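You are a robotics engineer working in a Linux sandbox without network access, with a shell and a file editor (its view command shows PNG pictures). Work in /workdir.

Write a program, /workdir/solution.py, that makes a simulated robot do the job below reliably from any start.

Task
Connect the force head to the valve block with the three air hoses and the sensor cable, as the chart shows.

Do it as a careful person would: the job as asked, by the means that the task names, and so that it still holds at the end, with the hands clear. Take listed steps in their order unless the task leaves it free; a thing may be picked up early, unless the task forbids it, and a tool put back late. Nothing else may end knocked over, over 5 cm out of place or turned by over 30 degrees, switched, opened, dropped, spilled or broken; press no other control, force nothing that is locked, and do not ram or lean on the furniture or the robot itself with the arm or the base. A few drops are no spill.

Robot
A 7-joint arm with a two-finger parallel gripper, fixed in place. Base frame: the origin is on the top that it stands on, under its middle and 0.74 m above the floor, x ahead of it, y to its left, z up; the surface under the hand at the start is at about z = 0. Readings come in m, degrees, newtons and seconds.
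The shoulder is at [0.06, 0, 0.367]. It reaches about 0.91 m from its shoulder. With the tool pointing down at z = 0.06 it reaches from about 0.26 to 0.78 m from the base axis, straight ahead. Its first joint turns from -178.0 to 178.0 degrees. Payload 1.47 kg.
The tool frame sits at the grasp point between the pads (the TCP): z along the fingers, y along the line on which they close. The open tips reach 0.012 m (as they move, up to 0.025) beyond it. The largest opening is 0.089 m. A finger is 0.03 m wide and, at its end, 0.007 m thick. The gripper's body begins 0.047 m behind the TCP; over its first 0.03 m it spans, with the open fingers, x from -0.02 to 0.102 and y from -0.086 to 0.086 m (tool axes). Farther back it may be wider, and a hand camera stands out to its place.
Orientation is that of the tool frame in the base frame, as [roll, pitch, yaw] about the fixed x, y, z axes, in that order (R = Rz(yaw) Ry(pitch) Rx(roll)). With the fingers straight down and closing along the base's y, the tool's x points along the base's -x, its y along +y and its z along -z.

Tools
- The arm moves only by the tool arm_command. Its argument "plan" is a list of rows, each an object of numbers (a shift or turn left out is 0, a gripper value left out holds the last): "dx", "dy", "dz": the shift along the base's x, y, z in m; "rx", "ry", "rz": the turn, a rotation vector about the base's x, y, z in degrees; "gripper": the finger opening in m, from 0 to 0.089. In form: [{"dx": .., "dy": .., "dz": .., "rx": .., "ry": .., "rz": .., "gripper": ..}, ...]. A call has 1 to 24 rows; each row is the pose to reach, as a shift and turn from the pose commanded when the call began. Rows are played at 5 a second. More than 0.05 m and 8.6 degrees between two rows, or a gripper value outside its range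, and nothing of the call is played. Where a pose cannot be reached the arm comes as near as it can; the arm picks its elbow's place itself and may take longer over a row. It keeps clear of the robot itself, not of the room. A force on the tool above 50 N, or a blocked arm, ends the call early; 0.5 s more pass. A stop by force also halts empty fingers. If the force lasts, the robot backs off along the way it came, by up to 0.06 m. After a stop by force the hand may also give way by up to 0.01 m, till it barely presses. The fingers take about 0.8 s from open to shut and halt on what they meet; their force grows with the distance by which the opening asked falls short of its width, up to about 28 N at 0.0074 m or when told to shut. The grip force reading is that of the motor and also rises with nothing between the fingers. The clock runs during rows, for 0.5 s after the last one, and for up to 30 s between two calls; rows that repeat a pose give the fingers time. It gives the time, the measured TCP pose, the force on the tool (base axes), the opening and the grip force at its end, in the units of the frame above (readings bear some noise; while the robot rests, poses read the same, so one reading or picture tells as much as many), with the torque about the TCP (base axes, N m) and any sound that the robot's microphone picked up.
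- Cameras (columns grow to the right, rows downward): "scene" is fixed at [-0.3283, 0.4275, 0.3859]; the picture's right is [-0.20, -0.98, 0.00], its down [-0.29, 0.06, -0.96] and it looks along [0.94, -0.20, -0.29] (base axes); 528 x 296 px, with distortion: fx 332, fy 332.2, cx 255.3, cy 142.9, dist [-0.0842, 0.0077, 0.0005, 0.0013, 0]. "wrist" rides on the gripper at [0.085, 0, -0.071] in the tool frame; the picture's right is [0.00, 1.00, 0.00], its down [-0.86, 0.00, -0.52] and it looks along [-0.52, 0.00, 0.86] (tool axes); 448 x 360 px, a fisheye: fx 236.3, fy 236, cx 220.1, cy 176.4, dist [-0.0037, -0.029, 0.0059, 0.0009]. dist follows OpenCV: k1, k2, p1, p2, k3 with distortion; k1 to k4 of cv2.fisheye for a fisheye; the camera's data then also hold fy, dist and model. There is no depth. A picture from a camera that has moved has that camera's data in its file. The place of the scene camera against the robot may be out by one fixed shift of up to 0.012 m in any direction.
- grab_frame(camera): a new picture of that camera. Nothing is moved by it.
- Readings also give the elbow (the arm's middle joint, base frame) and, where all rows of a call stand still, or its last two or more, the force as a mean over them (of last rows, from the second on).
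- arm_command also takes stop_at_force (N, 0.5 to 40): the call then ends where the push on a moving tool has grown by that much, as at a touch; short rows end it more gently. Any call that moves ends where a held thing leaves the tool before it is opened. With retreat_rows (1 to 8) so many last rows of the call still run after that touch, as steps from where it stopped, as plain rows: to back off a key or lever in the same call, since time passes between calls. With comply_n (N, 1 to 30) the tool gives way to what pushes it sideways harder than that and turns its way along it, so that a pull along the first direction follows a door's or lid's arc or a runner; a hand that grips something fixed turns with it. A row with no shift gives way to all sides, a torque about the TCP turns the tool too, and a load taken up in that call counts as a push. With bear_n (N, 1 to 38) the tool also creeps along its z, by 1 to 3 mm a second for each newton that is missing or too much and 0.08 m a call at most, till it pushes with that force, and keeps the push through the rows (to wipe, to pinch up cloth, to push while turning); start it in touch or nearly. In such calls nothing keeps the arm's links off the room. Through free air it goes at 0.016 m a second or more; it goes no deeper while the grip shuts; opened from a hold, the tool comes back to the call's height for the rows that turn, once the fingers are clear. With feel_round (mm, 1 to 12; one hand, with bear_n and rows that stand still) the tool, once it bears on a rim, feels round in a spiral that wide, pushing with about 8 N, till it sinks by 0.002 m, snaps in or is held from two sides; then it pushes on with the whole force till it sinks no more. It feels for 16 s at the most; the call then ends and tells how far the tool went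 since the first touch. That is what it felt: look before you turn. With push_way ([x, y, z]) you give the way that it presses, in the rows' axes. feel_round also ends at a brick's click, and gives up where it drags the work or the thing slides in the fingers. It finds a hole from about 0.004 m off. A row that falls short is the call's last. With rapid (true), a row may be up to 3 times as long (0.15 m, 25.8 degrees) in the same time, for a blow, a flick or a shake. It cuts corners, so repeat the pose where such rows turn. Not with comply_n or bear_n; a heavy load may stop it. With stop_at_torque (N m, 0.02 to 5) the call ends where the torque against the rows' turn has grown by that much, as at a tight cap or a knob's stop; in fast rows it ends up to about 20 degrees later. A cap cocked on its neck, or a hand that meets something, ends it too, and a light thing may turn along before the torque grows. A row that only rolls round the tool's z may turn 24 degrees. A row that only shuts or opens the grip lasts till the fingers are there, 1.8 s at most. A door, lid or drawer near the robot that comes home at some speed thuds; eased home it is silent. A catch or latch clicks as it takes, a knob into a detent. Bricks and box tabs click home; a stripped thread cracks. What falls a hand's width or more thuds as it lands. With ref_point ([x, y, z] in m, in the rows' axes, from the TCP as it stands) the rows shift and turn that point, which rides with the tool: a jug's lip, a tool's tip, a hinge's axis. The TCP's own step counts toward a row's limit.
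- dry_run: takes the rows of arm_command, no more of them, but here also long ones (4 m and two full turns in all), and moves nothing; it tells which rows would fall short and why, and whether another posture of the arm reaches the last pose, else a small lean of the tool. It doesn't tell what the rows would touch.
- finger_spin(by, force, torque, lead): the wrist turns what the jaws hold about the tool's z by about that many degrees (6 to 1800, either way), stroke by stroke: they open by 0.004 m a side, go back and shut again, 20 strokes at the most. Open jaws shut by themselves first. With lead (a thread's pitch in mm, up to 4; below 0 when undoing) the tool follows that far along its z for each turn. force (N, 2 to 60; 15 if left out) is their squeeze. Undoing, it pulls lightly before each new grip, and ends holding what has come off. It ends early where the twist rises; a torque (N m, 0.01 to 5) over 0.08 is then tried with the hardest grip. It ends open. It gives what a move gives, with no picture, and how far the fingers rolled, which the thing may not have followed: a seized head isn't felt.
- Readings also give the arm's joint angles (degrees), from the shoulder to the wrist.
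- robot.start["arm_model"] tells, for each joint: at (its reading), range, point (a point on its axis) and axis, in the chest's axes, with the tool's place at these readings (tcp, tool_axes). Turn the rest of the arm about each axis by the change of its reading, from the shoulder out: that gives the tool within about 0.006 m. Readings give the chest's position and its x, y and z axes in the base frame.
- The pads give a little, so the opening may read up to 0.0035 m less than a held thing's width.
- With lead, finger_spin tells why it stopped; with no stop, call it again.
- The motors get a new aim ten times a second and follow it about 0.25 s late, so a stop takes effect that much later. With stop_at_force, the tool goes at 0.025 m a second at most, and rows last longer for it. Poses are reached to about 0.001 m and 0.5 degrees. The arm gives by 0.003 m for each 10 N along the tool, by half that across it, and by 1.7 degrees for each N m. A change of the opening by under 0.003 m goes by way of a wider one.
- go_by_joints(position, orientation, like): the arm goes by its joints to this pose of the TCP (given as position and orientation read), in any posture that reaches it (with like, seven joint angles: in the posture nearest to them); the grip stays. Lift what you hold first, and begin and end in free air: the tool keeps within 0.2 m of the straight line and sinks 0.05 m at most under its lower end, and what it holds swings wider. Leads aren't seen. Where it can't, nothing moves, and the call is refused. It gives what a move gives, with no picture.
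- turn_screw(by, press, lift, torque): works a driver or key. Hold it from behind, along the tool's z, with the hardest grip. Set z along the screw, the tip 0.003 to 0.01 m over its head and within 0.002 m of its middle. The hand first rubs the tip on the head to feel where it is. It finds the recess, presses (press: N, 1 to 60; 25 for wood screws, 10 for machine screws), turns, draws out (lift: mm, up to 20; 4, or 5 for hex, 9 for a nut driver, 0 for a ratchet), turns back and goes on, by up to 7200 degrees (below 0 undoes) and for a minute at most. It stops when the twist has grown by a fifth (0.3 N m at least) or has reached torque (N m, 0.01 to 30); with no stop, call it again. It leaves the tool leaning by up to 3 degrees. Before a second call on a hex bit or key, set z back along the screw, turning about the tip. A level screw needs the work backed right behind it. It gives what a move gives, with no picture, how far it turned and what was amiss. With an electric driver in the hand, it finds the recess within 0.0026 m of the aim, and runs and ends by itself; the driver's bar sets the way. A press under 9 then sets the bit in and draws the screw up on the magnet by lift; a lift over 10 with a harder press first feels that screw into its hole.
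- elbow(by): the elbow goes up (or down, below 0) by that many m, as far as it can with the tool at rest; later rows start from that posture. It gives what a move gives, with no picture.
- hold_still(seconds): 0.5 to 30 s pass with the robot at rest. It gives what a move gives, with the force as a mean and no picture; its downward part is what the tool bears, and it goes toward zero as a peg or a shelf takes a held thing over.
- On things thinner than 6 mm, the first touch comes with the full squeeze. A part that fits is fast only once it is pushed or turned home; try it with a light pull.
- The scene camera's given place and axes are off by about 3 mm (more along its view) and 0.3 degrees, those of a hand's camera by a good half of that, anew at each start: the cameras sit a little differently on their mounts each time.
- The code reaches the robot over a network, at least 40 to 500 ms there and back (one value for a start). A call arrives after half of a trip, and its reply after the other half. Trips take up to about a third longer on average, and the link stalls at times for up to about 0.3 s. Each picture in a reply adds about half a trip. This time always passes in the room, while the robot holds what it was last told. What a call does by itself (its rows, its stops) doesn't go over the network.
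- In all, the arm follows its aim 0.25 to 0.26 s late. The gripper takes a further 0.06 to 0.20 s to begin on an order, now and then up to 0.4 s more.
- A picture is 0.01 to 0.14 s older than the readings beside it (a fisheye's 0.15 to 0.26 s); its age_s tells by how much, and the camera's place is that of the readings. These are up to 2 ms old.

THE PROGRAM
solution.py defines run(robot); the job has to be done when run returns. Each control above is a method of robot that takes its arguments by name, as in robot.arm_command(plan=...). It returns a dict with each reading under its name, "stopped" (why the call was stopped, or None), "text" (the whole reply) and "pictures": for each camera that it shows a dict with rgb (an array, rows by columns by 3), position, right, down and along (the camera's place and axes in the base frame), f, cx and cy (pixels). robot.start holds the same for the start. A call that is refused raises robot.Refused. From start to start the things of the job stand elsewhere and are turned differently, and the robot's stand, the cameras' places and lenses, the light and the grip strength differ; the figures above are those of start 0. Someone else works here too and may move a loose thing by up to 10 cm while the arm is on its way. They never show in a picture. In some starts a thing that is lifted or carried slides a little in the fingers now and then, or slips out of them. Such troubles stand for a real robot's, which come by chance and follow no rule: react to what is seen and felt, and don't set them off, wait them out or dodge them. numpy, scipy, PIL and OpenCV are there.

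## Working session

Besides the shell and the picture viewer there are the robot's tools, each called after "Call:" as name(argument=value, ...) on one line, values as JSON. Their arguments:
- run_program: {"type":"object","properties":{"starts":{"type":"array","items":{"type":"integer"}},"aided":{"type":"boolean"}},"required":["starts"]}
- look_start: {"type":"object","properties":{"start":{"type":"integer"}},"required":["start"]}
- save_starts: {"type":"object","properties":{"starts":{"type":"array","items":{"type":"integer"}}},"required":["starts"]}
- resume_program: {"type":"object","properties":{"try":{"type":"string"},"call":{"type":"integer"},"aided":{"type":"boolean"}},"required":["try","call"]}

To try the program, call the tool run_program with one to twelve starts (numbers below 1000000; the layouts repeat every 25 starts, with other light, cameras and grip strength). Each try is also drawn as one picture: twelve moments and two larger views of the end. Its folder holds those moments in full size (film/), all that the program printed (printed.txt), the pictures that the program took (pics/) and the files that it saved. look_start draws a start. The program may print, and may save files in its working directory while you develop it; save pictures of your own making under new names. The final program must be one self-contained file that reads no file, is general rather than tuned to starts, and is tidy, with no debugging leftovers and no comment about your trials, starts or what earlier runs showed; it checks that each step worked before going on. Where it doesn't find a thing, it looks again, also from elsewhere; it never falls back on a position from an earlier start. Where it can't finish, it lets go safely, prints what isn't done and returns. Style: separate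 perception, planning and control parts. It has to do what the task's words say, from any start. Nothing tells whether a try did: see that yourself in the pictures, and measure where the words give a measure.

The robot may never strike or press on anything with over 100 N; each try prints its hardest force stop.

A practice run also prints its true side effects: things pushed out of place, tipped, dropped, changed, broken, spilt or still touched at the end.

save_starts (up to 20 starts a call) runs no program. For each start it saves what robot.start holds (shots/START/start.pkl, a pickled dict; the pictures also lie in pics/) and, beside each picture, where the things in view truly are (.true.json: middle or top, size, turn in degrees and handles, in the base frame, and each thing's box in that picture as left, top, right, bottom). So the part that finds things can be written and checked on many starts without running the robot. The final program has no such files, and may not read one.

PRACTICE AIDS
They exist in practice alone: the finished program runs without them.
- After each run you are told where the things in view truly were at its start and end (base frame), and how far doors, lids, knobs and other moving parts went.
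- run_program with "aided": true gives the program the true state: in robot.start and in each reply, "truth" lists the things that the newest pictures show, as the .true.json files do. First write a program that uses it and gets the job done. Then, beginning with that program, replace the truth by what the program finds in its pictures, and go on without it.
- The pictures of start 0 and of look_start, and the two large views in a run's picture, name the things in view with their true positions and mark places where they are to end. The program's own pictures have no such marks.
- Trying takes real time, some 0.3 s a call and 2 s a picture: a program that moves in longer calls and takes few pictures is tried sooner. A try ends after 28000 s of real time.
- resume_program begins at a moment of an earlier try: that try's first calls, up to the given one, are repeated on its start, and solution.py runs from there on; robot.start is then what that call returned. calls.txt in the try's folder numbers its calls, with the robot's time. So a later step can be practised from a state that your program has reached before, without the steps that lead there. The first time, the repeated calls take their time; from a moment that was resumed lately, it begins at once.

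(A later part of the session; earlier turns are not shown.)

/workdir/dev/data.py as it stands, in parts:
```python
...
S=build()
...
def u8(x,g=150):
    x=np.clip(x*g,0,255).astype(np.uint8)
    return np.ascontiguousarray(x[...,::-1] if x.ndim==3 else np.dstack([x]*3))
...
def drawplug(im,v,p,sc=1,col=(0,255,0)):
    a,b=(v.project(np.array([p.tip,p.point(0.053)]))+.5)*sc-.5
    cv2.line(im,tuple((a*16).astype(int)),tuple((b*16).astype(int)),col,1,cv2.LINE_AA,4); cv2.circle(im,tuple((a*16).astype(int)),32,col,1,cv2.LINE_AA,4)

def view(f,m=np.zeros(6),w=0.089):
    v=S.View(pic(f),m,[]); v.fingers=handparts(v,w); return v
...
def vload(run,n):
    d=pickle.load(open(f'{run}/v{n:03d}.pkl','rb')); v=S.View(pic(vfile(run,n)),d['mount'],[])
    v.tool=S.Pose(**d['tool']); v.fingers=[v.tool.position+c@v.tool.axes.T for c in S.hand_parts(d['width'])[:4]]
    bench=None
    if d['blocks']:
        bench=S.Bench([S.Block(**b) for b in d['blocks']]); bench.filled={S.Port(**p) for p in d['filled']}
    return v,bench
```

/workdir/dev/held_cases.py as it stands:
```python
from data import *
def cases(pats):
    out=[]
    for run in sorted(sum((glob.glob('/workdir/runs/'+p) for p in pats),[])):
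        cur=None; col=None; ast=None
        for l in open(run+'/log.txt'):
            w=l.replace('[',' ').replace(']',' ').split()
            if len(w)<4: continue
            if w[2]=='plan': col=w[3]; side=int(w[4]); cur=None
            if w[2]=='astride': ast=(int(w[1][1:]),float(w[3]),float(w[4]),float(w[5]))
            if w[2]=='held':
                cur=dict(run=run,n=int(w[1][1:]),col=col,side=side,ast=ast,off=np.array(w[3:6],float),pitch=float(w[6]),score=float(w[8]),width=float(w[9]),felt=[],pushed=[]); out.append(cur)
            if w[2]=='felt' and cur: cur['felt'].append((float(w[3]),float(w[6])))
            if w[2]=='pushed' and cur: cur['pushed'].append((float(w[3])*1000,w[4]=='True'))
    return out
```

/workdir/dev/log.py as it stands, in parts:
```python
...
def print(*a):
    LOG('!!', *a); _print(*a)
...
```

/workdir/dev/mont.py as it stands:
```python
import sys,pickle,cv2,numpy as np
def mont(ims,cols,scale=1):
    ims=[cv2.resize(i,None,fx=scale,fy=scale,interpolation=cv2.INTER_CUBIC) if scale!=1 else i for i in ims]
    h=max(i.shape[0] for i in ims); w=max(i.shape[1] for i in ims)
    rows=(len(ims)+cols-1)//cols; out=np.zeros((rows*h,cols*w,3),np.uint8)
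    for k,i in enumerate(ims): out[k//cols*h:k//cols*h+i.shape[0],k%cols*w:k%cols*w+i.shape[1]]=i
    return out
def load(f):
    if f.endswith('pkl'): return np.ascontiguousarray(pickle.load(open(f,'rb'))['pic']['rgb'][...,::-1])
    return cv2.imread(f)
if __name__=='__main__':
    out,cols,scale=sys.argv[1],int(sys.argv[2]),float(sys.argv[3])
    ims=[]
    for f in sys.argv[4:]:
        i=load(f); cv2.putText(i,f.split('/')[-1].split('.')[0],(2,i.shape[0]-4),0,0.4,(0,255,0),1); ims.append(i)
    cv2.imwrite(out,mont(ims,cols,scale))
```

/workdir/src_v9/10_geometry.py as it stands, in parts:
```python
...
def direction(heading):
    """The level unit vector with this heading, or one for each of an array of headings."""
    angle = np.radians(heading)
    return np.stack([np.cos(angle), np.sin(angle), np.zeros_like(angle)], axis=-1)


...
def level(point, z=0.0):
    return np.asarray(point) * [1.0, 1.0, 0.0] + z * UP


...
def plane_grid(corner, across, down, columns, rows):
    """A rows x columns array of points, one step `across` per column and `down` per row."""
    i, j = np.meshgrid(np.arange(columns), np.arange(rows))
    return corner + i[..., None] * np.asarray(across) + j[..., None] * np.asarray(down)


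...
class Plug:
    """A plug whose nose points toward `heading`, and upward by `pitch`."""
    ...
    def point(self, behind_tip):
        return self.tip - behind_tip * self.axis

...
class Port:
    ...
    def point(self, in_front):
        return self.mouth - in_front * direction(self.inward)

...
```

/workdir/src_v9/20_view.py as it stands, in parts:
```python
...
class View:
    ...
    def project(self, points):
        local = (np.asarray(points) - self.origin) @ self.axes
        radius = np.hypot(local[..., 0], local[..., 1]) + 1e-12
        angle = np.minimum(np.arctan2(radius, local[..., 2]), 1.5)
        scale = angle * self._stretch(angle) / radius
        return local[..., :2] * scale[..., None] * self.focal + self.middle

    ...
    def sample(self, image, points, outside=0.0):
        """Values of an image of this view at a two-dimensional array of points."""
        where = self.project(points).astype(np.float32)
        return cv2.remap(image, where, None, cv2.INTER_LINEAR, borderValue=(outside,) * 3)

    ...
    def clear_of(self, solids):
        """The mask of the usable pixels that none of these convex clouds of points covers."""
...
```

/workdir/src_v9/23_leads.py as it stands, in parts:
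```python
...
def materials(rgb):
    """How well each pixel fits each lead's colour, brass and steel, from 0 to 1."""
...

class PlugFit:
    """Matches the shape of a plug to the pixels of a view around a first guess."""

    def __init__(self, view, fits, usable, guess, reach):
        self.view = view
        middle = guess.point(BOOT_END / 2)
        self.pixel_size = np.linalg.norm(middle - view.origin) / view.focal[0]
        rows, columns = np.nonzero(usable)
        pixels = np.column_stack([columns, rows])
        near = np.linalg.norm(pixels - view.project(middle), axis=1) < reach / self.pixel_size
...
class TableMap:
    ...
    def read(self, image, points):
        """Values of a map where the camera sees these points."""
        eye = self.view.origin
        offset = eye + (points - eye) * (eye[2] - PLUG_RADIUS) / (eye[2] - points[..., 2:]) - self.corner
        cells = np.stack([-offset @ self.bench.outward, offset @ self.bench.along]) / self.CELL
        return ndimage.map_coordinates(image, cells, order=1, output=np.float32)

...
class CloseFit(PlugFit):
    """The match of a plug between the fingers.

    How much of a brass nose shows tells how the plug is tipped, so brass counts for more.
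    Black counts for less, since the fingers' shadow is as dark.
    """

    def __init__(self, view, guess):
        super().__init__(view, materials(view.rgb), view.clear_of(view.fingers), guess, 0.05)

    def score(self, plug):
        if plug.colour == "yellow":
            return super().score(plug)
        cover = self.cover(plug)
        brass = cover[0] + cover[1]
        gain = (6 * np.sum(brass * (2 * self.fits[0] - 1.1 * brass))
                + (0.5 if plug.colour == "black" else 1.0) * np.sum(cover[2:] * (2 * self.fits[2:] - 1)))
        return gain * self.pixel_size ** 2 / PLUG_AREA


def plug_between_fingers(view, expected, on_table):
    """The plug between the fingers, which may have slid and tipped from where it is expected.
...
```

```bash
cd /workdir && ls dev && cat dev/log.py && cat dev/t_step.py && cat dev/res.py && cat dev/show.py
```

```text
ba_test.py
base.py
cam.py
data.py
drift.py
exp_main.py
held_cases.py
ins.py
log.py
mk.sh
mont.py
plans.py
reach.py
res.py
show.py
stops.py
survey_main.py
t_ast.py
t_black.py
t_chart.py
t_crowd.py
t_ev.py
t_falseblack.py
t_h.py
t_hand.py
t_held.py
t_hind.py
t_one.py
t_ov.py
t_pitch.py
t_plan.py
t_plug.py
t_pscore.py
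t_pull.py
t_relay.py
t_short.py
t_size.py
t_step.py
x_hang.py
x_push.py
zoom.py


import pickle
_STATE = {'robot': None, 'n': 0, 'arm': None}
def _fmt(x):
    if isinstance(x, Grasp): return 'G(%.3f %.3f t%.0f h%.0f st%.3f f%.0f r%.0f)' % (*x.place[:2], x.pose.tilt, x.heading, x.station, x.facing, x.run_in*1000) + ('shallow' if x.shallow else '')
    if isinstance(x, Pose): return '%.3f %.3f %.3f h%.0f' % (*x.position, x.heading)
    if isinstance(x, Plug): return 'Plug(%s h%.1f s%.2f)' % (_fmt(x.point(0.026)), x.heading, x.score)
    if isinstance(x, (float, np.floating)): return '%.4f' % x if abs(x) < 0.1 else '%.2f' % x
    if isinstance(x, (np.ndarray, list)): return '[' + ' '.join(map(_fmt, x)) + ']'
    return str(x)
def LOG(*a):
    arm = _STATE['arm']
    open('log.txt', 'a').write('t%.0f v%d ' % (arm.reading['time_s'], _STATE['n']) + ' '.join(map(_fmt, a)) + '\n')
_print = print
def print(*a):
    LOG('!!', *a); _print(*a)
_init = Arm.__init__
def _init2(self, robot):
    _init(self, robot); _STATE['arm'] = self
Arm.__init__ = _init2
_look = Arm.look
def _look2(self, *route, **k):
    v = _look(self, *route, **k); _STATE['n'] += 1
    job = _STATE.get('job'); b = job.bench if job else None
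    pickle.dump(dict(mount=self.mount, width=self.width, tool=vars(self.measured), q=self.reading['joint angles'],
                     blocks=b and [vars(x) for x in b.blocks], filled=b and [vars(p) for p in b.filled]), open('v%03d.pkl' % _STATE['n'], 'wb'))
    return v
Arm.look = _look2
_jinit = Job.__init__
def _jinit2(self, robot):
    _jinit(self, robot); _STATE['job'] = self
Job.__init__ = _jinit2
_play0 = Arm._play
def _play2(self, steps, opening=None, **o):
    r = _play0(self, steps, opening, **o)
    open('replies.txt', 'a').write('--- %s %s %s\n%s\n' % (_fmt(steps[-1]), opening, o, self.reading['text']))
    return r
Arm._play = _play2
# t_step.py cols scale run:view:side ...
from data import *
import time
W={'yellow':[0,3],'red':[1,2],'blue':[2,0],'black':[3,1]}
def f(x):
    if isinstance(x,S.Grasp): return 'G(%.3f %.3f t%.0f h%.0f s%.0f r%.0f)'%(*x.place[:2],x.pose.tilt,x.heading,x.station*1e3,x.run_in*1e3)+('shallow' if x.shallow else '')
    if isinstance(x,S.Plug): return 'P(%.2f %.2f h%.0f)'%(*x.middle[:2],x.heading)
    if isinstance(x,list): return '['+' '.join(map(f,x))+']'
    return '%.2f'%x if isinstance(x,float) else str(x)
if os.environ.get('V'): S.LOG=lambda *a: print(*map(f,a))
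def box(im,v,g,col,pose=None):
    c=(pose or g.landing).fingertips
    for s in (-1,1):
        P=np.array([(x,s*y,0) for x,y in ((-.015,g.opening/2),(.015,g.opening/2),(.015,g.opening/2+.007),(-.015,g.opening/2+.007),(-.015,g.opening/2))])
        drawpath(im,v,S.level(c+S.turned(P,g.heading)),SC,col)
SC=float(sys.argv[2]); ims=[]
for a in sys.argv[3:]:
    r,n,side=a.split(':'); run='/workdir/runs/'+r.replace('_','_start'); side=int(side)
    v,bench=vload(run,int(n)); t0=time.time(); M=S.TableMap(v,bench)
    ports=[p for p in S.ports_of(bench,W) if p.side==side and not any(q.side==side and q.colour==p.colour for q in bench.filled)]
    sg=[s for s in (S.sight(p,M) for p in ports) if s]; t1=time.time()
    st=S.next_step(sg,{p:S.Record() for p in ports},None)
    print(a,'->',st and (st.port.colour,f(st.grasp),f(st.rest),round(st.hardship,2)),round(t1-t0,1),round(time.time()-t1,1))
    im=cv2.resize(u8(v.rgb),None,fx=SC,fy=SC,interpolation=cv2.INTER_CUBIC)
    for s in sg:
        drawpath(im,v,S.level(s.end.hose,bench.hose_height(s.port.colour,s.end.hose)[:,None]-0.004),SC,(255,255,255))
        if s.end.plug: drawplug(im,v,s.end.plug,SC)
    if st:
        box(im,v,st.grasp,(0,255,0))
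        if st.rest: box(im,v,st.rest,(255,0,255)); drawpath(im,v,np.array([st.rest.place,st.plug_place]),SC,(255,0,255))
    cv2.putText(im,a,(2,im.shape[0]-int(110*SC)),0,0.5,(0,255,0),1); ims.append(im[:int(260*SC)])
cv2.imwrite('tmp/m.png',mont(ims,int(sys.argv[1]),1))
# res.py run:view [body.py] -> solution.py that goes on from the state at that view; prints the call number
import sys,pickle,glob,os,numpy as np
r,n=sys.argv[1].split(':'); n=int(n); run='/workdir/runs/'+r.replace('_','_start')
d=pickle.load(open(f'{run}/v{n:03d}.pkl','rb'))
def lit(x): return 'np.array(%r)'%x.tolist() if isinstance(x,np.ndarray) else repr(float(x)) if isinstance(x,np.floating) else repr(x)
src=''.join(open(f).read() for f in sorted(glob.glob('/workdir/src/*.py')))+open('/workdir/dev/log.py').read()
src+=f'''
def _survey(self):
    self.arm.mount = {lit(d['mount'])}
    self.arm.pose = Pose(np.zeros(3), {lit(d['tool']['heading'])}); self.arm.pose = self.arm.measured
    self.bench = Bench([{', '.join('Block(%s, %s)'%(lit(b['centre']),lit(b['inward'])) for b in d['blocks'])}])
    self.ports = ports_of(self.bench, {{'yellow':[0,3],'red':[1,2],'blue':[2,0],'black':[3,1]}})
    self.bench.filled = {{p for p in self.ports if (p.colour, p.side) in {[(p['colour'],p['side']) for p in d['filled']]}}}
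Job.survey = _survey
'''
if len(sys.argv)>2: src+=open(sys.argv[2]).read()
open('/workdir/solution.py','w').write(src)
L=[l for l in open(run+'/calls.txt') if 'grab_frame' in l]
print('resume at call',int(L[n-1].split()[0])-1,L[n-1])
# show.py cols scale run:n,n,n ...
import sys,glob,cv2
sys.path.insert(0,'/workdir/dev')
from mont import mont
ims=[]
for a in sys.argv[3:]:
    r,ns=a.split(':'); run='/workdir/runs/'+r.replace('_','_start'); F=sorted(glob.glob(f'{run}/pics/*_wrist.png'))
    for n in ns.split(','):
        i=cv2.imread(F[int(n)]); cv2.putText(i,f'{r} v{n}',(2,i.shape[0]-4),0,0.45,(0,255,0),1); ims.append(i)
cv2.imwrite('/workdir/tmp/m.png',mont(ims,int(sys.argv[1]),float(sys.argv[2])))
```

```bash
cd /workdir && cat dev/t_relay.py dev/data.py dev/base.py; nproc; cat src/20_view.py
```

```text
import glob,re,sys,numpy as np
G=r'G\(([-\d.]+) ([-\d.]+) t(\d+) h(-?\d+) st([\d.]+) f(-?\d+) r(-?\d+)\)'
d=lambda a:np.array([np.cos(np.radians(a)),np.sin(np.radians(a))])
for run in sorted(sum((glob.glob('/workdir/runs/'+p) for p in sys.argv[1:]),[])):
    L=[l for l in open(run+'/log.txt') if 'option' not in l]
    plans=[i for i,l in enumerate(L) if ' plan ' in l]
    for a,b in zip(plans,plans[1:]+[len(L)]):
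        w=L[a].split(); g=[np.array(x,float) for x in re.findall(G,L[a])]
        if len(g)<2 or w[4]!='-1' or not any('carried' in l for l in L[a:b]): continue
        s,r=g; mv=r[:2]-s[:2]; back=-mv@d(s[5]); side=mv@d(s[5]+90)
        car=[l.split() for l in L[a:b] if 'carried' in l]
        nxt=[L[k] for k in plans if k>a and L[k].split()[3]==w[3]][:1]
        res=''
        if nxt:
            n=np.array(re.findall(G,nxt[0])[0],float); want=r[:2]+(r[4]-0.035)*d(r[5]); got=n[:2]+(n[4]-0.035)*d(n[5])
            res='next st%.3f miss %.0f'%(n[4],np.linalg.norm(want-got)*1000)+('' if nxt[0]==L[b] else ' (later)')
        if s[4]>0.1: print(run[-12:].replace('start',''),w[1],w[3][:3],'st%.3f back%4.0f side%4.0f turn%4.0f'%(s[4],back*1e3,side*1e3,r[5]-s[5]),'buried' if car[0][-1]=='True' else '      ','caught' if car[0][4]=='True' else '',res)
import glob,json,cv2,numpy as np,sys,os,types,re,pickle
sys.path.insert(0,os.path.dirname(__file__))
from mont import mont
np.set_printoptions(precision=4,suppress=True,linewidth=170)
def build():
    src=''.join(open(f).read() for f in sorted(glob.glob('/workdir/src/*.py')))
    open('/workdir/tmp/built.py','w').write(src)
    m=types.ModuleType('S'); sys.modules['S']=m; m.DEBUG=[]; m.LOG=lambda *a:None; exec(compile(src,'/workdir/tmp/built.py','exec'),m.__dict__); return m
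S=build()
def pic(f):
    d=json.load(open(f[:-4]+'.json')); d['rgb']=cv2.imread(f)[...,::-1]; return d
def pics(run): return sorted(glob.glob(f'{run}/pics/*_wrist.png'))[1:]
SURV=sorted(glob.glob('/workdir/runs/00[78]_start*'))
def survey(run):
    c=run+'/cal.pkl'
    F=pics(run)
    if not os.path.exists(c):
        V=[view(f) for f in F[:6]]
        b,m,n=S.calibrate(V,S.find_blocks(V[0])); pickle.dump(([(x.centre,x.inward) for x in b],m),open(c,'wb'))
    b,m=pickle.load(open(c,'rb'))
    return [S.Block(*x) for x in b],m,F
def u8(x,g=150):
    x=np.clip(x*g,0,255).astype(np.uint8)
    return np.ascontiguousarray(x[...,::-1] if x.ndim==3 else np.dstack([x]*3))
def truth(start):
    return json.load(open(f'/workdir/shots/{start}/pics/000_scene.true.json'))['things']
def toolpose(v):
    """tool position/axes from a view's given camera"""
    l=np.radians(S.CAMERA_LEAN)
    C=np.array([[0,1,0],[-np.cos(l),0,-np.sin(l)],[-np.sin(l),0,np.cos(l)]]).T
    A=v.given_axes@C.T
    return v.given_origin-A@S.CAMERA_IN_TOOL,A
def handparts(v,w):
    p,A=toolpose(v); return [p+c@A.T for c in S.hand_parts(w)[:4]]
def drawplug(im,v,p,sc=1,col=(0,255,0)):
    a,b=(v.project(np.array([p.tip,p.point(0.053)]))+.5)*sc-.5
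    cv2.line(im,tuple((a*16).astype(int)),tuple((b*16).astype(int)),col,1,cv2.LINE_AA,4); cv2.circle(im,tuple((a*16).astype(int)),32,col,1,cv2.LINE_AA,4)

def view(f,m=np.zeros(6),w=0.089):
    v=S.View(pic(f),m,[]); v.fingers=handparts(v,w); return v
def drawpath(im,v,P,sc=1,col=(0,255,255)):
    cv2.polylines(im,[(((v.project(P)+.5)*sc-.5)*16).astype(np.int32)],False,col,1,cv2.LINE_AA,4)
def vfile(run,n): return sorted(glob.glob(f'{run}/pics/*_wrist.png'))[n]
def vload(run,n):
    d=pickle.load(open(f'{run}/v{n:03d}.pkl','rb')); v=S.View(pic(vfile(run,n)),d['mount'],[])
    v.tool=S.Pose(**d['tool']); v.fingers=[v.tool.position+c@v.tool.axes.T for c in S.hand_parts(d['width'])[:4]]
    bench=None
    if d['blocks']:
        bench=S.Bench([S.Block(**b) for b in d['blocks']]); bench.filled={S.Port(**p) for p in d['filled']}
    return v,bench
import numpy as np, cv2, pickle, time
from scipy.spatial.transform import Rotation as Rot

def R_of(o): return Rot.from_euler('xyz', o, degrees=True).as_matrix()
def tool_R(heading, tilt=0.0):
    """heading: direction (deg) in which the camera looks (tool -x); tilt: lean of tool z toward heading"""
    h=np.radians(heading); t=np.radians(tilt)
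    f=np.array([np.cos(h),np.sin(h),0.]); up=np.array([0,0,1.])
    z=-up*np.cos(t)+f*np.sin(t); x=-(f*np.cos(t)+up*np.sin(t))
    return np.column_stack([x,np.cross(z,x),z])
class Arm:
    def __init__(s,robot):
        s.r=robot; s.last=robot.start; s.p=np.array(s.last['position']); s.R=R_of(s.last['orientation']); s.g=s.last['width']; s.n=0; s.verbose=False
    def rows(s,p,R,g=None,step=0.04,astep=8.0):
        d=np.array(p)-s.p; rv=np.degrees(Rot.from_matrix(R@s.R.T).as_rotvec())
        n=int(max(1,np.ceil(np.linalg.norm(d)/step),np.ceil(np.linalg.norm(rv)/astep)))
        return d,rv,n
    def move(s,p,R=None,g=None,step=0.04,astep=8.0,hold=0,**kw):
        R=s.R if R is None else R
        while True:
            d,rv,n=s.rows(p,R,g,step,astep); m=min(n,24-hold)
            plan=[]
            for i in list(range(1,m+1))+([m]*hold if m==n else []):
                a=d*i/n;b=rv*i/n
                row=dict(dx=a[0],dy=a[1],dz=a[2],rx=b[0],ry=b[1],rz=b[2])
                if g is not None: row['gripper']=g
                plan.append({k:float(v) for k,v in row.items()})
            t=time.time()
            s.last=r=s.r.arm_command(plan=plan,**kw)
            s.p=s.p+d*m/n; s.R=Rot.from_rotvec(np.radians(rv*m/n)).as_matrix()@s.R
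            err=np.array(r['position'])-s.p
            extra=[l[:150] for l in r['text'].split('\n') if l.split(':')[0] not in STD and not l.startswith('mean force')]
            if s.verbose or extra or np.linalg.norm(err)>0.004: print(np.round(s.p,4),'at',r['position'],'F',r.get('mean force',r['wrist_force']),'w',r['width'],extra,[k for k in r if k not in STD and k!='mean force'])
            if r['stopped']:
                u=d/(np.linalg.norm(d)+1e-9); s.p=s.p+u*(err@u); return r
            if kw.get('bear_n') or kw.get('comply_n'): s.p=np.array(r['position']); s.R=R_of(r['orientation'])
            if m==n: return r
    def snap(s,name,cam='wrist'):
        r=s.r.grab_frame(camera=cam)
        pickle.dump(dict(pic=r['pictures'][cam],truth=r.get('truth'),last={k:v for k,v in s.last.items() if k!='pictures'}),open(name+'.pkl','wb'))
        return r
STD={'stopped', 'text', 'time_s', 'position', 'orientation', 'wrist_force', 'torque', 'width', 'finger_force', 'joint angles', 'elbow', "joints allow a turn about the tool's z of", 'chest position', 'chest axes', 'truth', 'pictures'}
def hd(h): return np.array([np.cos(np.radians(h)),np.sin(np.radians(h)),0])
2

# ============================================================================
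# Perception
# ============================================================================

class View:
    """A picture of the hand's fisheye camera, white-balanced, with its place in space.

    `mount` is the error of the camera's mount: a shift and a rotation vector in the
    camera's own axes.  `fingers` are the hand's parts that stand in the picture.
    """

    def __init__(self, picture, mount, fingers):
        self.fingers = fingers
        self.given_origin = np.array(picture["position"], float)
        axes = np.column_stack([picture["right"], picture["down"], picture["along"]])
        self.given_axes = Rotation.from_matrix(axes).as_matrix()
        self.focal = np.array([picture["f"], picture["fy"]])
        self.middle = np.array([picture["cx"], picture["cy"]])
        self.distortion = np.array(picture["dist"][:4], float)
        self.rgb = self._balanced(np.asarray(picture["rgb"], np.float32))
        self.remount(mount)

    def remount(self, mount):
        self.origin = self.given_origin + self.given_axes @ mount[:3]
        self.axes = self.given_axes @ Rotation.from_rotvec(mount[3:6]).as_matrix()

    @staticmethod
    def _balanced(rgb):
        """Scale the colours so that the grey table reads about (1, 1, 1)."""
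        rows, columns = rgb.shape[:2]
        pixels = rgb[:rows * 3 // 5:3, columns // 5:columns * 4 // 5:3].reshape(-1, 3) + 1
        grey = pixels[pixels.min(1) > 0.7 * pixels.max(1)]
        if len(grey) < 100:
            grey = pixels
        brightness = grey.sum(1)
        return rgb / np.median(grey[brightness >= np.median(brightness)], axis=0)

    def _stretch(self, angle):
        return np.polyval(np.r_[self.distortion[::-1], 1.0], angle ** 2)

    def project(self, points):
        local = (np.asarray(points) - self.origin) @ self.axes
        radius = np.hypot(local[..., 0], local[..., 1]) + 1e-12
        angle = np.minimum(np.arctan2(radius, local[..., 2]), 1.5)
        scale = angle * self._stretch(angle) / radius
        return local[..., :2] * scale[..., None] * self.focal + self.middle

    def rays(self, pixels):
        flat = (np.asarray(pixels, float) - self.middle) / self.focal
        radius = np.linalg.norm(flat, axis=-1, keepdims=True) + 1e-12
        angle = radius
        for _ in range(8):
            angle = radius / self._stretch(angle)
        return np.concatenate([flat / radius * np.sin(angle), np.cos(angle)], -1) @ self.axes.T

    def at_height(self, pixels, z):
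        rays = self.rays(pixels)
        return self.origin + rays * ((z - self.origin[2]) / rays[..., 2:])

    def sample(self, image, points, outside=0.0):
        """Values of an image of this view at a two-dimensional array of points."""
        where = self.project(points).astype(np.float32)
        return cv2.remap(image, where, None, cv2.INTER_LINEAR, borderValue=(outside,) * 3)

    def shows(self, points):
        """Which points lie inside the lens's circle and clear of the hand's body."""
        pixels = self.project(points)
        rows, columns = self.rgb.shape[:2]
        return ((pixels.min(-1) >= 1) & (pixels[..., 0] <= columns - 2)
                & (pixels[..., 1] <= rows * 0.86)
                & (np.linalg.norm((pixels - self.middle) / self.focal, axis=-1) < 0.98))

    def clear_of(self, solids):
        """The mask of the usable pixels that none of these convex clouds of points covers."""
        rows, columns = self.rgb.shape[:2]
        pixels = plane_grid(np.zeros(2), (1, 0), (0, 1), columns, rows)
        mask = self.shows(self.origin + self.rays(pixels)).astype(np.uint8)
        for solid in solids:
            points = filled(solid, 7)
            points = points[(points - self.origin) @ self.axes[:, 2] > 0]
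            if len(points):
                cv2.fillConvexPoly(mask, cv2.convexHull(self.project(points).round().astype(np.int32)), 0)
        return mask > 0


def peak_of(scores):
    """The highest score of a map and its (column, row), to a fraction of a cell.

    A peak on the map's edge is no peak: its place is None.
    """
    row, column = np.unravel_index(np.argmax(scores), scores.shape)
    if not (0 < row < scores.shape[0] - 1 and 0 < column < scores.shape[1] - 1):
        return scores[row, column], None

    def offset(before, top, after):
        return 0.5 * (before - after) / min(before - 2 * top + after, -1e-9)
    return scores[row, column], np.array([column + offset(*scores[row, column - 1:column + 2]),
                                          row + offset(*scores[row - 1:row + 2, column])])
```

```bash
cd /workdir && python dev/t_relay.py '031_*' '035_*' '044_*' '024_*'
```

```text
024_502 v12 bla st0.237 back  32 side -12 turn -15         next st0.035 miss 16 (later)
024_503 v10 yel st0.133 back  71 side  -6 turn -15         next st0.035 miss 5
024_504 v10 blu st0.189 back   3 side  -6 turn -30         next st0.035 miss 45 (later)
024_504 v12 yel st0.101 back  61 side -37 turn  15         next st0.077 miss 52
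024_505 v10 yel st0.245 back  10 side-105 turn   0         next st0.035 miss 57 (later)
024_505 v12 bla st0.117 back 129 side  28 turn -15         next st0.035 miss 2 (later)
024_506 v10 yel st0.301 back  21 side -65 turn   0         next st0.035 miss 79
024_506 v19 yel st0.101 back -95 side-126 turn -15         next st0.035 miss 4
024_506 v29 bla st0.173 back  -8 side   2 turn -15 buried  next st0.035 miss 0
024_508 v14 yel st0.253 back  97 side  -9 turn -30 buried  next st0.253 miss 166
024_508 v16 yel st0.253 back 132 side -41 turn -30 buried  next st0.109 miss 111
024_508 v18 yel st0.109 back -28 side  -2 turn -30 buried  next st0.035 miss 23
024_508 v27 yel st0.173 back 186 side  24 turn -15 buried  next st0.077 miss 202
024_508 v38 bla st0.109 back   9 side  35 turn  15 buried  next st0.035 miss 1
024_508 v78 yel st0.197 back-115 side -84 turn -25 buried caught next st0.157 miss 175
024_508 v81 yel st0.157 back   8 side-117 turn -52 buried caught next st0.253 miss 105
024_508 v84 yel st0.253 back-121 side  26 turn  -6 buried caught next st0.189 miss 209
024_508 v93 yel st0.213 back -84 side -62 turn -27 buried caught next st0.197 miss 169
024_508 v100 yel st0.277 back-107 side  30 turn   3 buried caught next st0.181 miss 226
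024_508 v113 yel st0.205 back -89 side -75 turn -39 buried caught next st0.277 miss 115
024_508 v116 yel st0.277 back-111 side  29 turn   3 buried caught next st0.189 miss 211
024_508 v126 yel st0.261 back-118 side  30 turn  -8 buried caught next st0.237 miss 121
024_511 v10 bla st0.181 back  52 side -15 turn -15         next st0.035 miss 0 (later)
024_511 v12 yel st0.149 back  -5 side-136 turn   0         next st0.035 miss 2
024_511 v21 red st0.101 back  14 side -28 turn   0         next st0.035 miss 2
024_513 v10 bla st0.261 back  29 side -76 turn -15         next st0.293 miss 7 (later)
024_513 v18 yel st0.173 back  39 side -96 turn -15 buried  next st0.035 miss 3
024_513 v32 bla st0.293 back  -8 side  24 turn -15 buried  next st0.035 miss 103
024_518 v30 yel st0.117 back  95 side  53 turn -75         next st0.035 miss 28
031_602 v12 bla st0.237 back  33 side -13 turn -15         next st0.197 miss 20 (later)
031_602 v26 bla st0.197 back  11 side  -5 turn -30 buried  next st0.157 miss 68
031_602 v28 bla st0.157 back   2 side -20 turn  45 buried  next st0.035 miss 63
031_603 v10 yel st0.141 back  86 side  -4 turn -15         next st0.035 miss 5
031_604 v10 blu st0.189 back   3 side  -6 turn -30         next st0.035 miss 22 (later)
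031_604 v12 yel st0.101 back  61 side -38 turn  15         next st0.077 miss 37
031_605 v10 yel st0.253 back   3 side-104 turn   0         next st0.035 miss 70 (later)
031_605 v12 bla st0.109 back 114 side  22 turn -15         next st0.035 miss 3 (later)
031_605 v14 red st0.101 back  94 side -16 turn   0         next st0.035 miss 3
031_606 v10 yel st0.301 back  20 side -65 turn   0         next st0.035 miss 77
031_606 v20 bla st0.221 back -25 side  14 turn -15 buried  next st0.035 miss 81 (later)
031_607 v10 yel st0.133 back  84 side  -2 turn  15         next st0.077 miss 42
031_607 v14 blu st0.149 back  39 side -11 turn -15         next st0.149 miss 5 (later)
031_607 v29 blu st0.149 back  -7 side -11 turn -15 buried  next st0.035 miss 3
031_608 v14 yel st0.253 back  96 side  -9 turn -30 buried  next st0.261 miss 165
031_608 v16 yel st0.261 back 132 side -36 turn -30 buried  next st0.101 miss 142
031_608 v19 yel st0.101 back 103 side  25 turn -15 buried  next st0.125 miss 112
031_608 v22 yel st0.125 back  19 side -59 turn -30         next st0.035 miss 56
031_609 v12 yel st0.165 back  -3 side -71 turn -15         next st0.035 miss 2
031_610 v17 bla st0.341 back  30 side -57 turn -30         next st0.317 miss 125
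031_610 v19 bla st0.317 back  27 side  -2 turn -30         next st0.125 miss 193
031_610 v21 bla st0.125 back  33 side -46 turn -30         next st0.035 miss 10 (later)
031_611 v10 bla st0.181 back  51 side -18 turn -15         next st0.035 miss 6
031_611 v16 yel st0.149 back  18 side -45 turn -15         next st0.035 miss 4
035_612 v10 yel st0.221 back -22 side -48 turn -15         next st0.035 miss 37
035_612 v16 yel st0.101 back 138 side -16 turn   0         next st0.035 miss 3
035_613 v10 bla st0.261 back  31 side -75 turn -15         next st0.035 miss 68 (later)
035_613 v20 yel st0.173 back  56 side -81 turn -15 buried  next st0.165 miss 5
035_613 v23 yel st0.165 back -31 side  23 turn -15         next st0.035 miss 7
035_614 v12 blu st0.133 back 117 side -16 turn  15         next st0.035 miss 106 (later)
035_614 v14 yel st0.181 back -43 side-113 turn   0         next st0.109 miss 21 (later)
035_614 v20 yel st0.109 back   3 side  15 turn   0         next st0.125 miss 5
035_614 v23 yel st0.125 back  -3 side -23 turn -45         next st0.301 miss 6
035_614 v27 yel st0.229 back  45 side  -1 turn  15 buried  next st0.035 miss 39
035_615 v14 yel st0.157 back   3 side   4 turn -30         next st0.035 miss 13
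035_616 v10 yel st0.205 back  -6 side -15 turn -30         next st0.181 miss 13
035_616 v12 yel st0.181 back -23 side  11 turn -15         next st0.035 miss 8
035_617 v10 bla st0.109 back  -3 side  -9 turn -30         next st0.035 miss 0 (later)
035_617 v22 yel st0.165 back 120 side  -4 turn -15 buried  next st0.133 miss 60
035_617 v24 yel st0.133 back  74 side -47 turn   0         next st0.125 miss 70
035_617 v37 yel st0.125 back  17 side -74 turn  15         next st0.149 miss 86
035_617 v39 yel st0.149 back  93 side -59 turn -15         next st0.035 miss 90
035_618 v32 yel st0.109 back  77 side   7 turn -30         next st0.141 miss 52
035_618 v34 yel st0.141 back -62 side -83 turn -45         next st0.035 miss 24
035_620 v12 bla st0.189 back -83 side -16 turn -15         next st0.035 miss 9 (later)
035_621 v13 yel st0.205 back -14 side -65 turn -15         next st0.035 miss 59 (later)
035_621 v15 bla st0.117 back  23 side -34 turn   0         next st0.035 miss 2 (later)
035_627 v12 bla st0.245 back  33 side -10 turn -15         next st0.035 miss 25 (later)
035_633 v14 yel st0.253 back 111 side -11 turn -30 buried  next st0.205 miss 185
035_633 v16 yel st0.205 back 211 side -12 turn -15 buried  next st0.077 miss 68
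044_702 v15 bla st0.237 back  32 side -12 turn -15         next st0.035 miss 15 (later)
044_703 v10 yel st0.125 back  86 side  -8 turn -15         next st0.035 miss 5
044_704 v10 blu st0.189 back   3 side  -7 turn -30         next st0.035 miss 40 (later)
044_704 v16 yel st0.101 back  60 side -40 turn  15         next st0.077 miss 54
044_705 v10 yel st0.245 back   9 side-102 turn   0         next st0.035 miss 63 (later)
044_705 v14 bla st0.109 back 114 side  24 turn -15         next st0.035 miss 1 (later)
044_706 v10 yel st0.301 back  21 side -66 turn   0         next st0.035 miss 79
044_706 v20 bla st0.213 back -24 side  13 turn -15 buried  next st0.035 miss 148
044_707 v10 yel st0.141 back  84 side  -6 turn  15         next st0.077 miss 32
044_707 v14 blu st0.141 back  25 side -15 turn -15         next st0.035 miss 5 (later)
044_708 v34 yel st0.213 back 188 side 106 turn -30 buried  next st0.077 miss 32
044_709 v12 yel st0.165 back  13 side -83 turn -15         next st0.035 miss 2
044_711 v10 bla st0.181 back  51 side -16 turn -15         next st0.035 miss 4 (later)
044_711 v12 yel st0.149 back -13 side-135 turn   0         next st0.077 miss 18
044_714 v15 blu st0.133 back 117 side -12 turn  15         next st0.077 miss 41 (later)
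044_714 v17 yel st0.189 back -73 side -47 turn -30         next st0.035 miss 4
```

```bash
cd /workdir && cat > tmp/t_table.py <<'E'
import sys; sys.path.insert(0,'/workdir/dev')
from data import *
ims=[]
for r in sys.argv[1:]:
    run='/workdir/runs/'+r.replace('_','_start')
    # find a far-side view
    L=[l for l in open(run+'/log.txt') if ' plan ' in l and l.split()[4]=='1']
    n=int(L[0].split()[1][1:])
    v,b=vload(run,n)
    g=S.plane_grid(b.point(-0.6,0.45,0),0.002*b.along,-0.002*b.outward,650,300)
    im=u8(v.sample(v.rgb.astype(np.float32),g))
    for u in np.arange(-0.5,0.7,0.1): cv2.line(im,(int((u+.6)/.002),0),(int((u+.6)/.002),10),(0,0,255)); cv2.putText(im,'%.1f'%u,(int((u+.6)/.002)-10,22),0,0.35,(0,0,255))
    cv2.putText(im,r,(2,290),0,0.5,(0,255,0))
    ims.append(im)
cv2.imwrite('tmp/m.png',mont(ims,2,1))
E
python tmp/t_table.py 044_700 044_706 044_708 044_711 044_703 044_714
```

```text
(no output)
```

View /workdir/tmp/m.png

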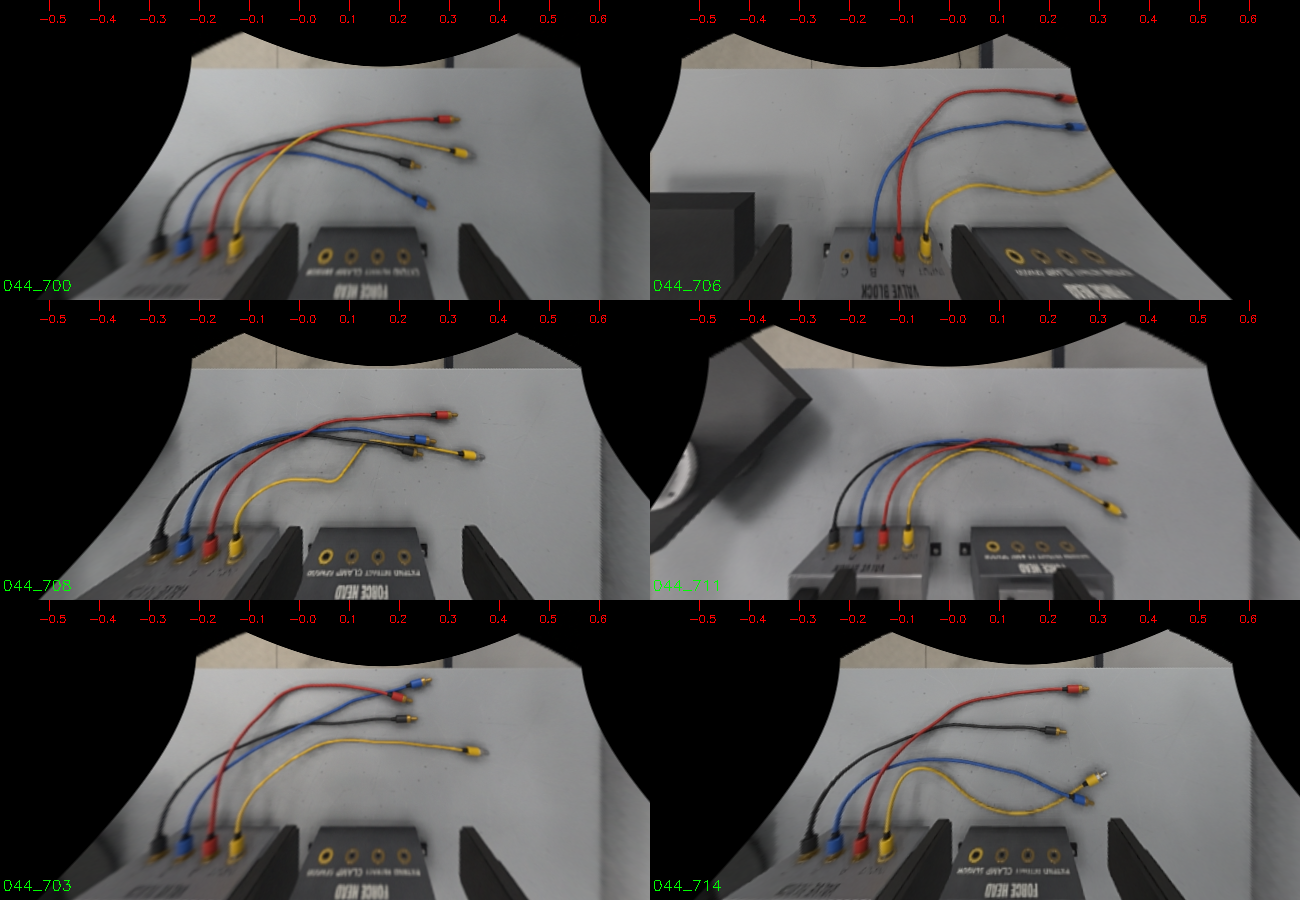

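```bash
cd /workdir && cat dev/t_ast.py dev/t_held.py; grep -n "def colour_strength" -A14 src/*.py
```

```text
from held_cases import *
from multiprocessing import Pool
import collections,sys
R=cases(sys.argv[1:])
def one(c):
    va,_=vload(c['run'],c['ast'][0]); ta=va.tool; ahead=S.direction(ta.heading)
    e0=S.Plug(c['col'],S.level(ta.fingertips,S.PLUG_RADIUS)+S.GRIP_STATION*ahead,ta.heading)
    a=S.plug_between_fingers(va,e0,True)
    c.update(aslide=(a.middle-e0.middle)@ahead*1e3,apitch=a.pitch,ascore=a.score); return c
if __name__=='__main__':
    R=Pool(2).map(one,R)
    for col in S.COLOURS:
        C=[c for c in R if c['col']==col]; d=[c['aslide']-c['ast'][1] for c in C if not c['apitch']]
        print(col,len(C),collections.Counter(c['apitch'] for c in C).most_common(),'dslide %.2f+-%.2f'%(np.median(d),np.std(d)),'score min %.2f med %.2f'%(min(c['ascore'] for c in C),np.median([c['ascore'] for c in C])))
    for c in R:
        if c['apitch'] or abs(c['aslide']-c['ast'][1])>2.5:
            print(c['run'][-12:].replace('start',''),c['n'],c['col'][:3],'ast %.1f->%.1f p%d s%.2f'%(c['ast'][1],c['aslide'],c['apitch'],c['ascore']),' '.join('%.1f@%.1f'%f for f in c['felt'][:1]+c['felt'][1:][-1:]),c['pushed'][-1:])
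from data import *
cases=[]
for run in sorted(glob.glob('/workdir/runs/011_start*')):
    L=open(run+'/log.txt').read().split('\n'); col=None
    for l in L:
        w=l.split()
        if len(w)>3 and w[2]=='plan': col=w[3]
        if len(w)>3 and w[2]=='held': cases.append((run,int(w[1][1:]),col))
ims=[]
for run,n,col in cases:
    v,b=vload(run,n); t=v.tool; ahead=S.direction(t.heading)
    exp=S.Plug(col,t.position+0.033*ahead-0.0186*S.UP,t.heading)
    fit=S.PlugFit(v,S.materials(v.rgb),v.clear_of(v.fingers),exp,0.045)
    sight=exp.middle-v.origin; sight/=np.linalg.norm(sight); way=ahead-(ahead@sight)*sight; way/=np.linalg.norm(way); aside=S.direction(t.heading+90)
    def moved(x,p=0):
        q=S.Plug(col,np.zeros(3),t.heading+x[2],p); q.tip=exp.middle+x[0]*way+x[1]*aside+S.BODY_MIDDLE*q.axis; return q
    a=fit.best(lambda x:moved(x),(0.002,0.001,2.),np.array([0.01,0.001,1.5]))
    c=fit.best(lambda x:moved(x,x[3]),(0.002,0.001,2.,5),np.array([0.01,0.001,1.5,8]))
    print(run[-8:],n,col,'fixed %.1f %.1f s%.2f | pitch %.1f tip %.1f s%.2f'%((a.tip-exp.tip)@way*1e3,(a.tip-exp.tip)@aside*1e3,a.score,c.pitch,(c.tip-exp.tip)@way*1e3,c.score),np.round(fit.shares(a),2))
    im=cv2.resize(u8(v.rgb),None,fx=3,fy=3,interpolation=cv2.INTER_CUBIC); drawplug(im,v,exp,3)
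    ims.append(im[330:800,540:780])
cv2.imwrite('/workdir/tmp/m.png',mont(ims[:14],7,0.9))
src/22_chart.py:4:def colour_strength(rgb, colour):
src/22_chart.py-5-    """About 1 on a lead or bar of this colour and about 0 on grey things."""
src/22_chart.py-6-    red, green, blue = np.moveaxis(rgb, -1, 0)
src/22_chart.py-7-    if colour == "black":
src/22_chart.py-8-        return 1.4 * (1.0 - rgb.max(-1) - 2.0 * np.maximum(np.ptp(rgb, axis=-1) - 0.06, 0))
src/22_chart.py-9-    excess = {"red": 1.1 * (red - np.maximum(green, blue) - 1.5 * np.abs(green - blue)),
src/22_chart.py-10-              "blue": 1.2 * (blue - red),
src/22_chart.py-11-              "yellow": 1.3 * (np.minimum(red, green) - blue)}[colour]
src/22_chart.py-12-    return excess / (0.75 * rgb.max(-1) + 0.12)
src/22_chart.py-13-
src/22_chart.py-14-
src/22_chart.py-15-def find_bars(image, colour):
src/22_chart.py-16-    """Both ends, left one first, of each straight bar of this colour."""
src/22_chart.py-17-    mask = (colour_strength(image, colour) > 0.5).astype(np.uint8)
src/22_chart.py-18-    mask = cv2.morphologyEx(mask, cv2.MORPH_OPEN, cv2.getStructuringElement(cv2.MORPH_ELLIPSE, (5, 5)))
```

```bash
cd /workdir && python - <<'E'
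import re
p='src/23_leads.py'; s=open(p).read()
old='''    How much of a brass nose shows tells how the plug is tipped, so brass counts for more.
    Black counts for less, since the fingers' shadow is as dark.
    """

    def __init__(self, view, guess):
        super().__init__(view, materials(view.rgb), view.clear_of(view.fingers), guess, 0.05)
'''
new='''    How much of a brass nose shows tells how the plug is tipped, so brass counts for more, and
    the yellow cable, which looks like it, is left out.  Black counts for less, since the
    fingers' shadow is as dark.
    """

    def __init__(self, view, guess):
        fits, usable = materials(view.rgb), view.clear_of(view.fingers)
        if guess.colour != "yellow":
            usable &= ~long_patches(fits["yellow"] > 0.5, 0.06 * view.focal[0] / np.linalg.norm(guess.tip - view.origin))
        super().__init__(view, fits, usable, guess, 0.05)
'''
assert old in s; s=s.replace(old,new)
old='''class PlugFit:
'''
new='''def long_patches(mask, length):
    """The patches of a mask that span more than this many pixels, with their rims."""
    _, labels, stats, _ = cv2.connectedComponentsWithStats(mask.astype(np.uint8))
    spans = np.hypot(stats[:, cv2.CC_STAT_WIDTH], stats[:, cv2.CC_STAT_HEIGHT])
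    return ndimage.binary_dilation(mask & (spans > length)[labels], iterations=2)


class PlugFit:
'''
s=s.replace(old,new,1)
open(p,'w').write(s)
E
cat > dev/t_yel.py <<'E'
from data import *
from multiprocessing import Pool
C=[]
for run in sorted(sum((glob.glob('/workdir/runs/'+p) for p in sys.argv[1:]),[])):
    col=None
    for l in open(run+'/log.txt'):
        w=l.split()
        if w[2]=='plan': col=w[3]
        if w[2] in('astride','held') and col!='yellow': C.append((run,int(w[1][1:]),col,w[2]))
lp=S.long_patches
def one(c):
    run,n,col,kind=c
    v,b=vload(run,n); t=v.tool; ahead=S.direction(t.heading)
    e=S.Plug(col,S.level(t.fingertips,S.PLUG_RADIUS)+S.GRIP_STATION*ahead,t.heading) if kind=='astride' else S.Plug(col,t.fingertips+0.007*S.UP+0.035*ahead,t.heading)
    S.long_patches=lp
    m=lp(S.materials(v.rgb)['yellow']>0.5,0.06*v.focal[0]/np.linalg.norm(e.tip-v.origin))&v.clear_of(v.fingers)
    P=v.project(np.array([e.point(s) for s in np.linspace(-0.025,0.06,20)])); ys,xs=np.nonzero(m)
    if not len(xs) or np.hypot(xs[:,None]-P[:,0],ys[:,None]-P[:,1]).min()>14: return None
    a=S.plug_between_fingers(v,e,kind=='astride')
    S.long_patches=lambda m,l:np.zeros_like(m)
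    o=S.plug_between_fingers(v,e,kind=='astride')
    im=u8(v.rgb); im[m]=im[m]//2+np.array([100,0,100],np.uint8); im=cv2.resize(im,None,fx=2,fy=2,interpolation=cv2.INTER_CUBIC)
    drawplug(im,v,o,2,(0,0,255)); drawplug(im,v,a,2)
    im=im[320:640,330:560].copy(); cv2.putText(im,'%s v%d'%(run[-12:].replace('start',''),n),(2,12),0,0.45,(0,255,0),1)
    return '%s v%d %s %s old %.1f p%d s%.2f new %.1f p%d s%.2f'%(run[-12:],n,col,kind,(o.middle-e.middle)@ahead*1e3,o.pitch,o.score,(a.middle-e.middle)@ahead*1e3,a.pitch,a.score),im,np.linalg.norm(o.tip-a.tip)
if __name__=='__main__':
    R=[r for r in Pool(2).map(one,C) if r]
    print(len(C),len(R))
    R.sort(key=lambda r:-r[2])
    for r in R[:30]: print(r[0])
    cv2.imwrite('tmp/m.png',mont([r[1] for r in R[:18]],6,1))
E
time python dev/t_yel.py '024_*' '031_*' '035_*' '044_*'
```

```text
616 9
044_start706 v32 black astride old -1.8 p0 s0.63 new 20.7 p12 s0.36
044_start706 v31 black astride old -22.9 p0 s0.99 new -2.6 p12 s0.75
031_start602 v62 black astride old -6.6 p0 s0.69 new -6.8 p0 s0.69
044_start706 v35 black astride old -3.1 p12 s0.72 new -3.1 p12 s0.82
031_start608 v13 red held old -0.0 p0 s0.85 new -0.1 p0 s0.85
031_start602 v61 black astride old -8.6 p-10 s0.74 new -8.7 p-10 s0.74
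024_start508 v43 black held old 0.6 p0 s0.79 new 0.6 p0 s0.79
024_start508 v13 red held old -0.5 p0 s0.84 new -0.5 p0 s0.84
031_start602 v34 black astride old 36.1 p-17 s0.05 new 36.1 p-17 s0.05
real	0m48.215s
user	1m18.880s
sys	0m8.481s
```

View /workdir/tmp/m.png

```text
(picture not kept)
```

```bash
cd /workdir && diff -r src src_v9; sed -n '/^def free_layings/,/^def anchored_layings/p' src/30_planning.py
```

```text
diff -r src/23_leads.py src_v9/23_leads.py
14,20d13
< def long_patches(mask, length):
<     """The patches of a mask that span more than this many pixels, with their rims."""
<     _, labels, stats, _ = cv2.connectedComponentsWithStats(mask.astype(np.uint8))
<     spans = np.hypot(stats[:, cv2.CC_STAT_WIDTH], stats[:, cv2.CC_STAT_HEIGHT])
<     return ndimage.binary_dilation(mask & (spans > length)[labels], iterations=2)
< 
< 
264,266c257,258
<     How much of a brass nose shows tells how the plug is tipped, so brass counts for more, and
<     the yellow cable, which looks like it, is left out.  Black counts for less, since the
<     fingers' shadow is as dark.
---
>     How much of a brass nose shows tells how the plug is tipped, so brass counts for more.
>     Black counts for less, since the fingers' shadow is as dark.
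270,273c262
<         fits, usable = materials(view.rgb), view.clear_of(view.fingers)
<         if guess.colour != "yellow":
<             usable &= ~long_patches(fits["yellow"] > 0.5, 0.06 * view.focal[0] / np.linalg.norm(guess.tip - view.origin))
<         super().__init__(view, fits, usable, guess, 0.05)
---
>         super().__init__(view, materials(view.rgb), view.clear_of(view.fingers), guess, 0.05)
def free_layings(grasp, sighting, bend):
    """Ways to lay a lead with two loose ends: the grip's places, the plug's places, the turns, the costs.

    The hoses are stiff: the whole lead follows the hand, and pushes on the others.  So it is
    turned little, and must not be sent toward the table's edge.
    """
    port, bench = sighting.port, sighting.table.bench
    most = max(30, 120 * min(0.1 / grasp.station, 1) ** 2) // 15 * 15
    u, n, turns = (values.ravel() for values in np.meshgrid(
        np.arange(-0.345, 0.346, 0.015), np.arange(0.07, 0.251, 0.015), np.arange(-most, most + 1, 15)))
    plugs = bench.point(u[:, None], n[:, None])
    places = plugs - (grasp.station - BODY_MIDDLE) * direction(grasp.facing + bend + turns)
    course = sighting.end.course[::-6]
    outermost = bench.n(places[:, None] + turned(course - grasp.place, 0.8 * turns[:, None])).max(1)
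    slants = port.side * (grasp.facing + bend + turns - port.inward)
    costs = (np.abs(turns) / 200 + np.abs(slants - 75) / 400 + 3 * np.maximum((places - grasp.place) @ bench.outward, 0)
             + 30 * np.maximum(outermost - max(bench.n(course).max(), SAFE_OUT), 0))
    return places, plugs, turns, np.where((slants > 15) & (slants < 120), costs, np.inf)


def anchored_layings(grasp, port, anchor):
```

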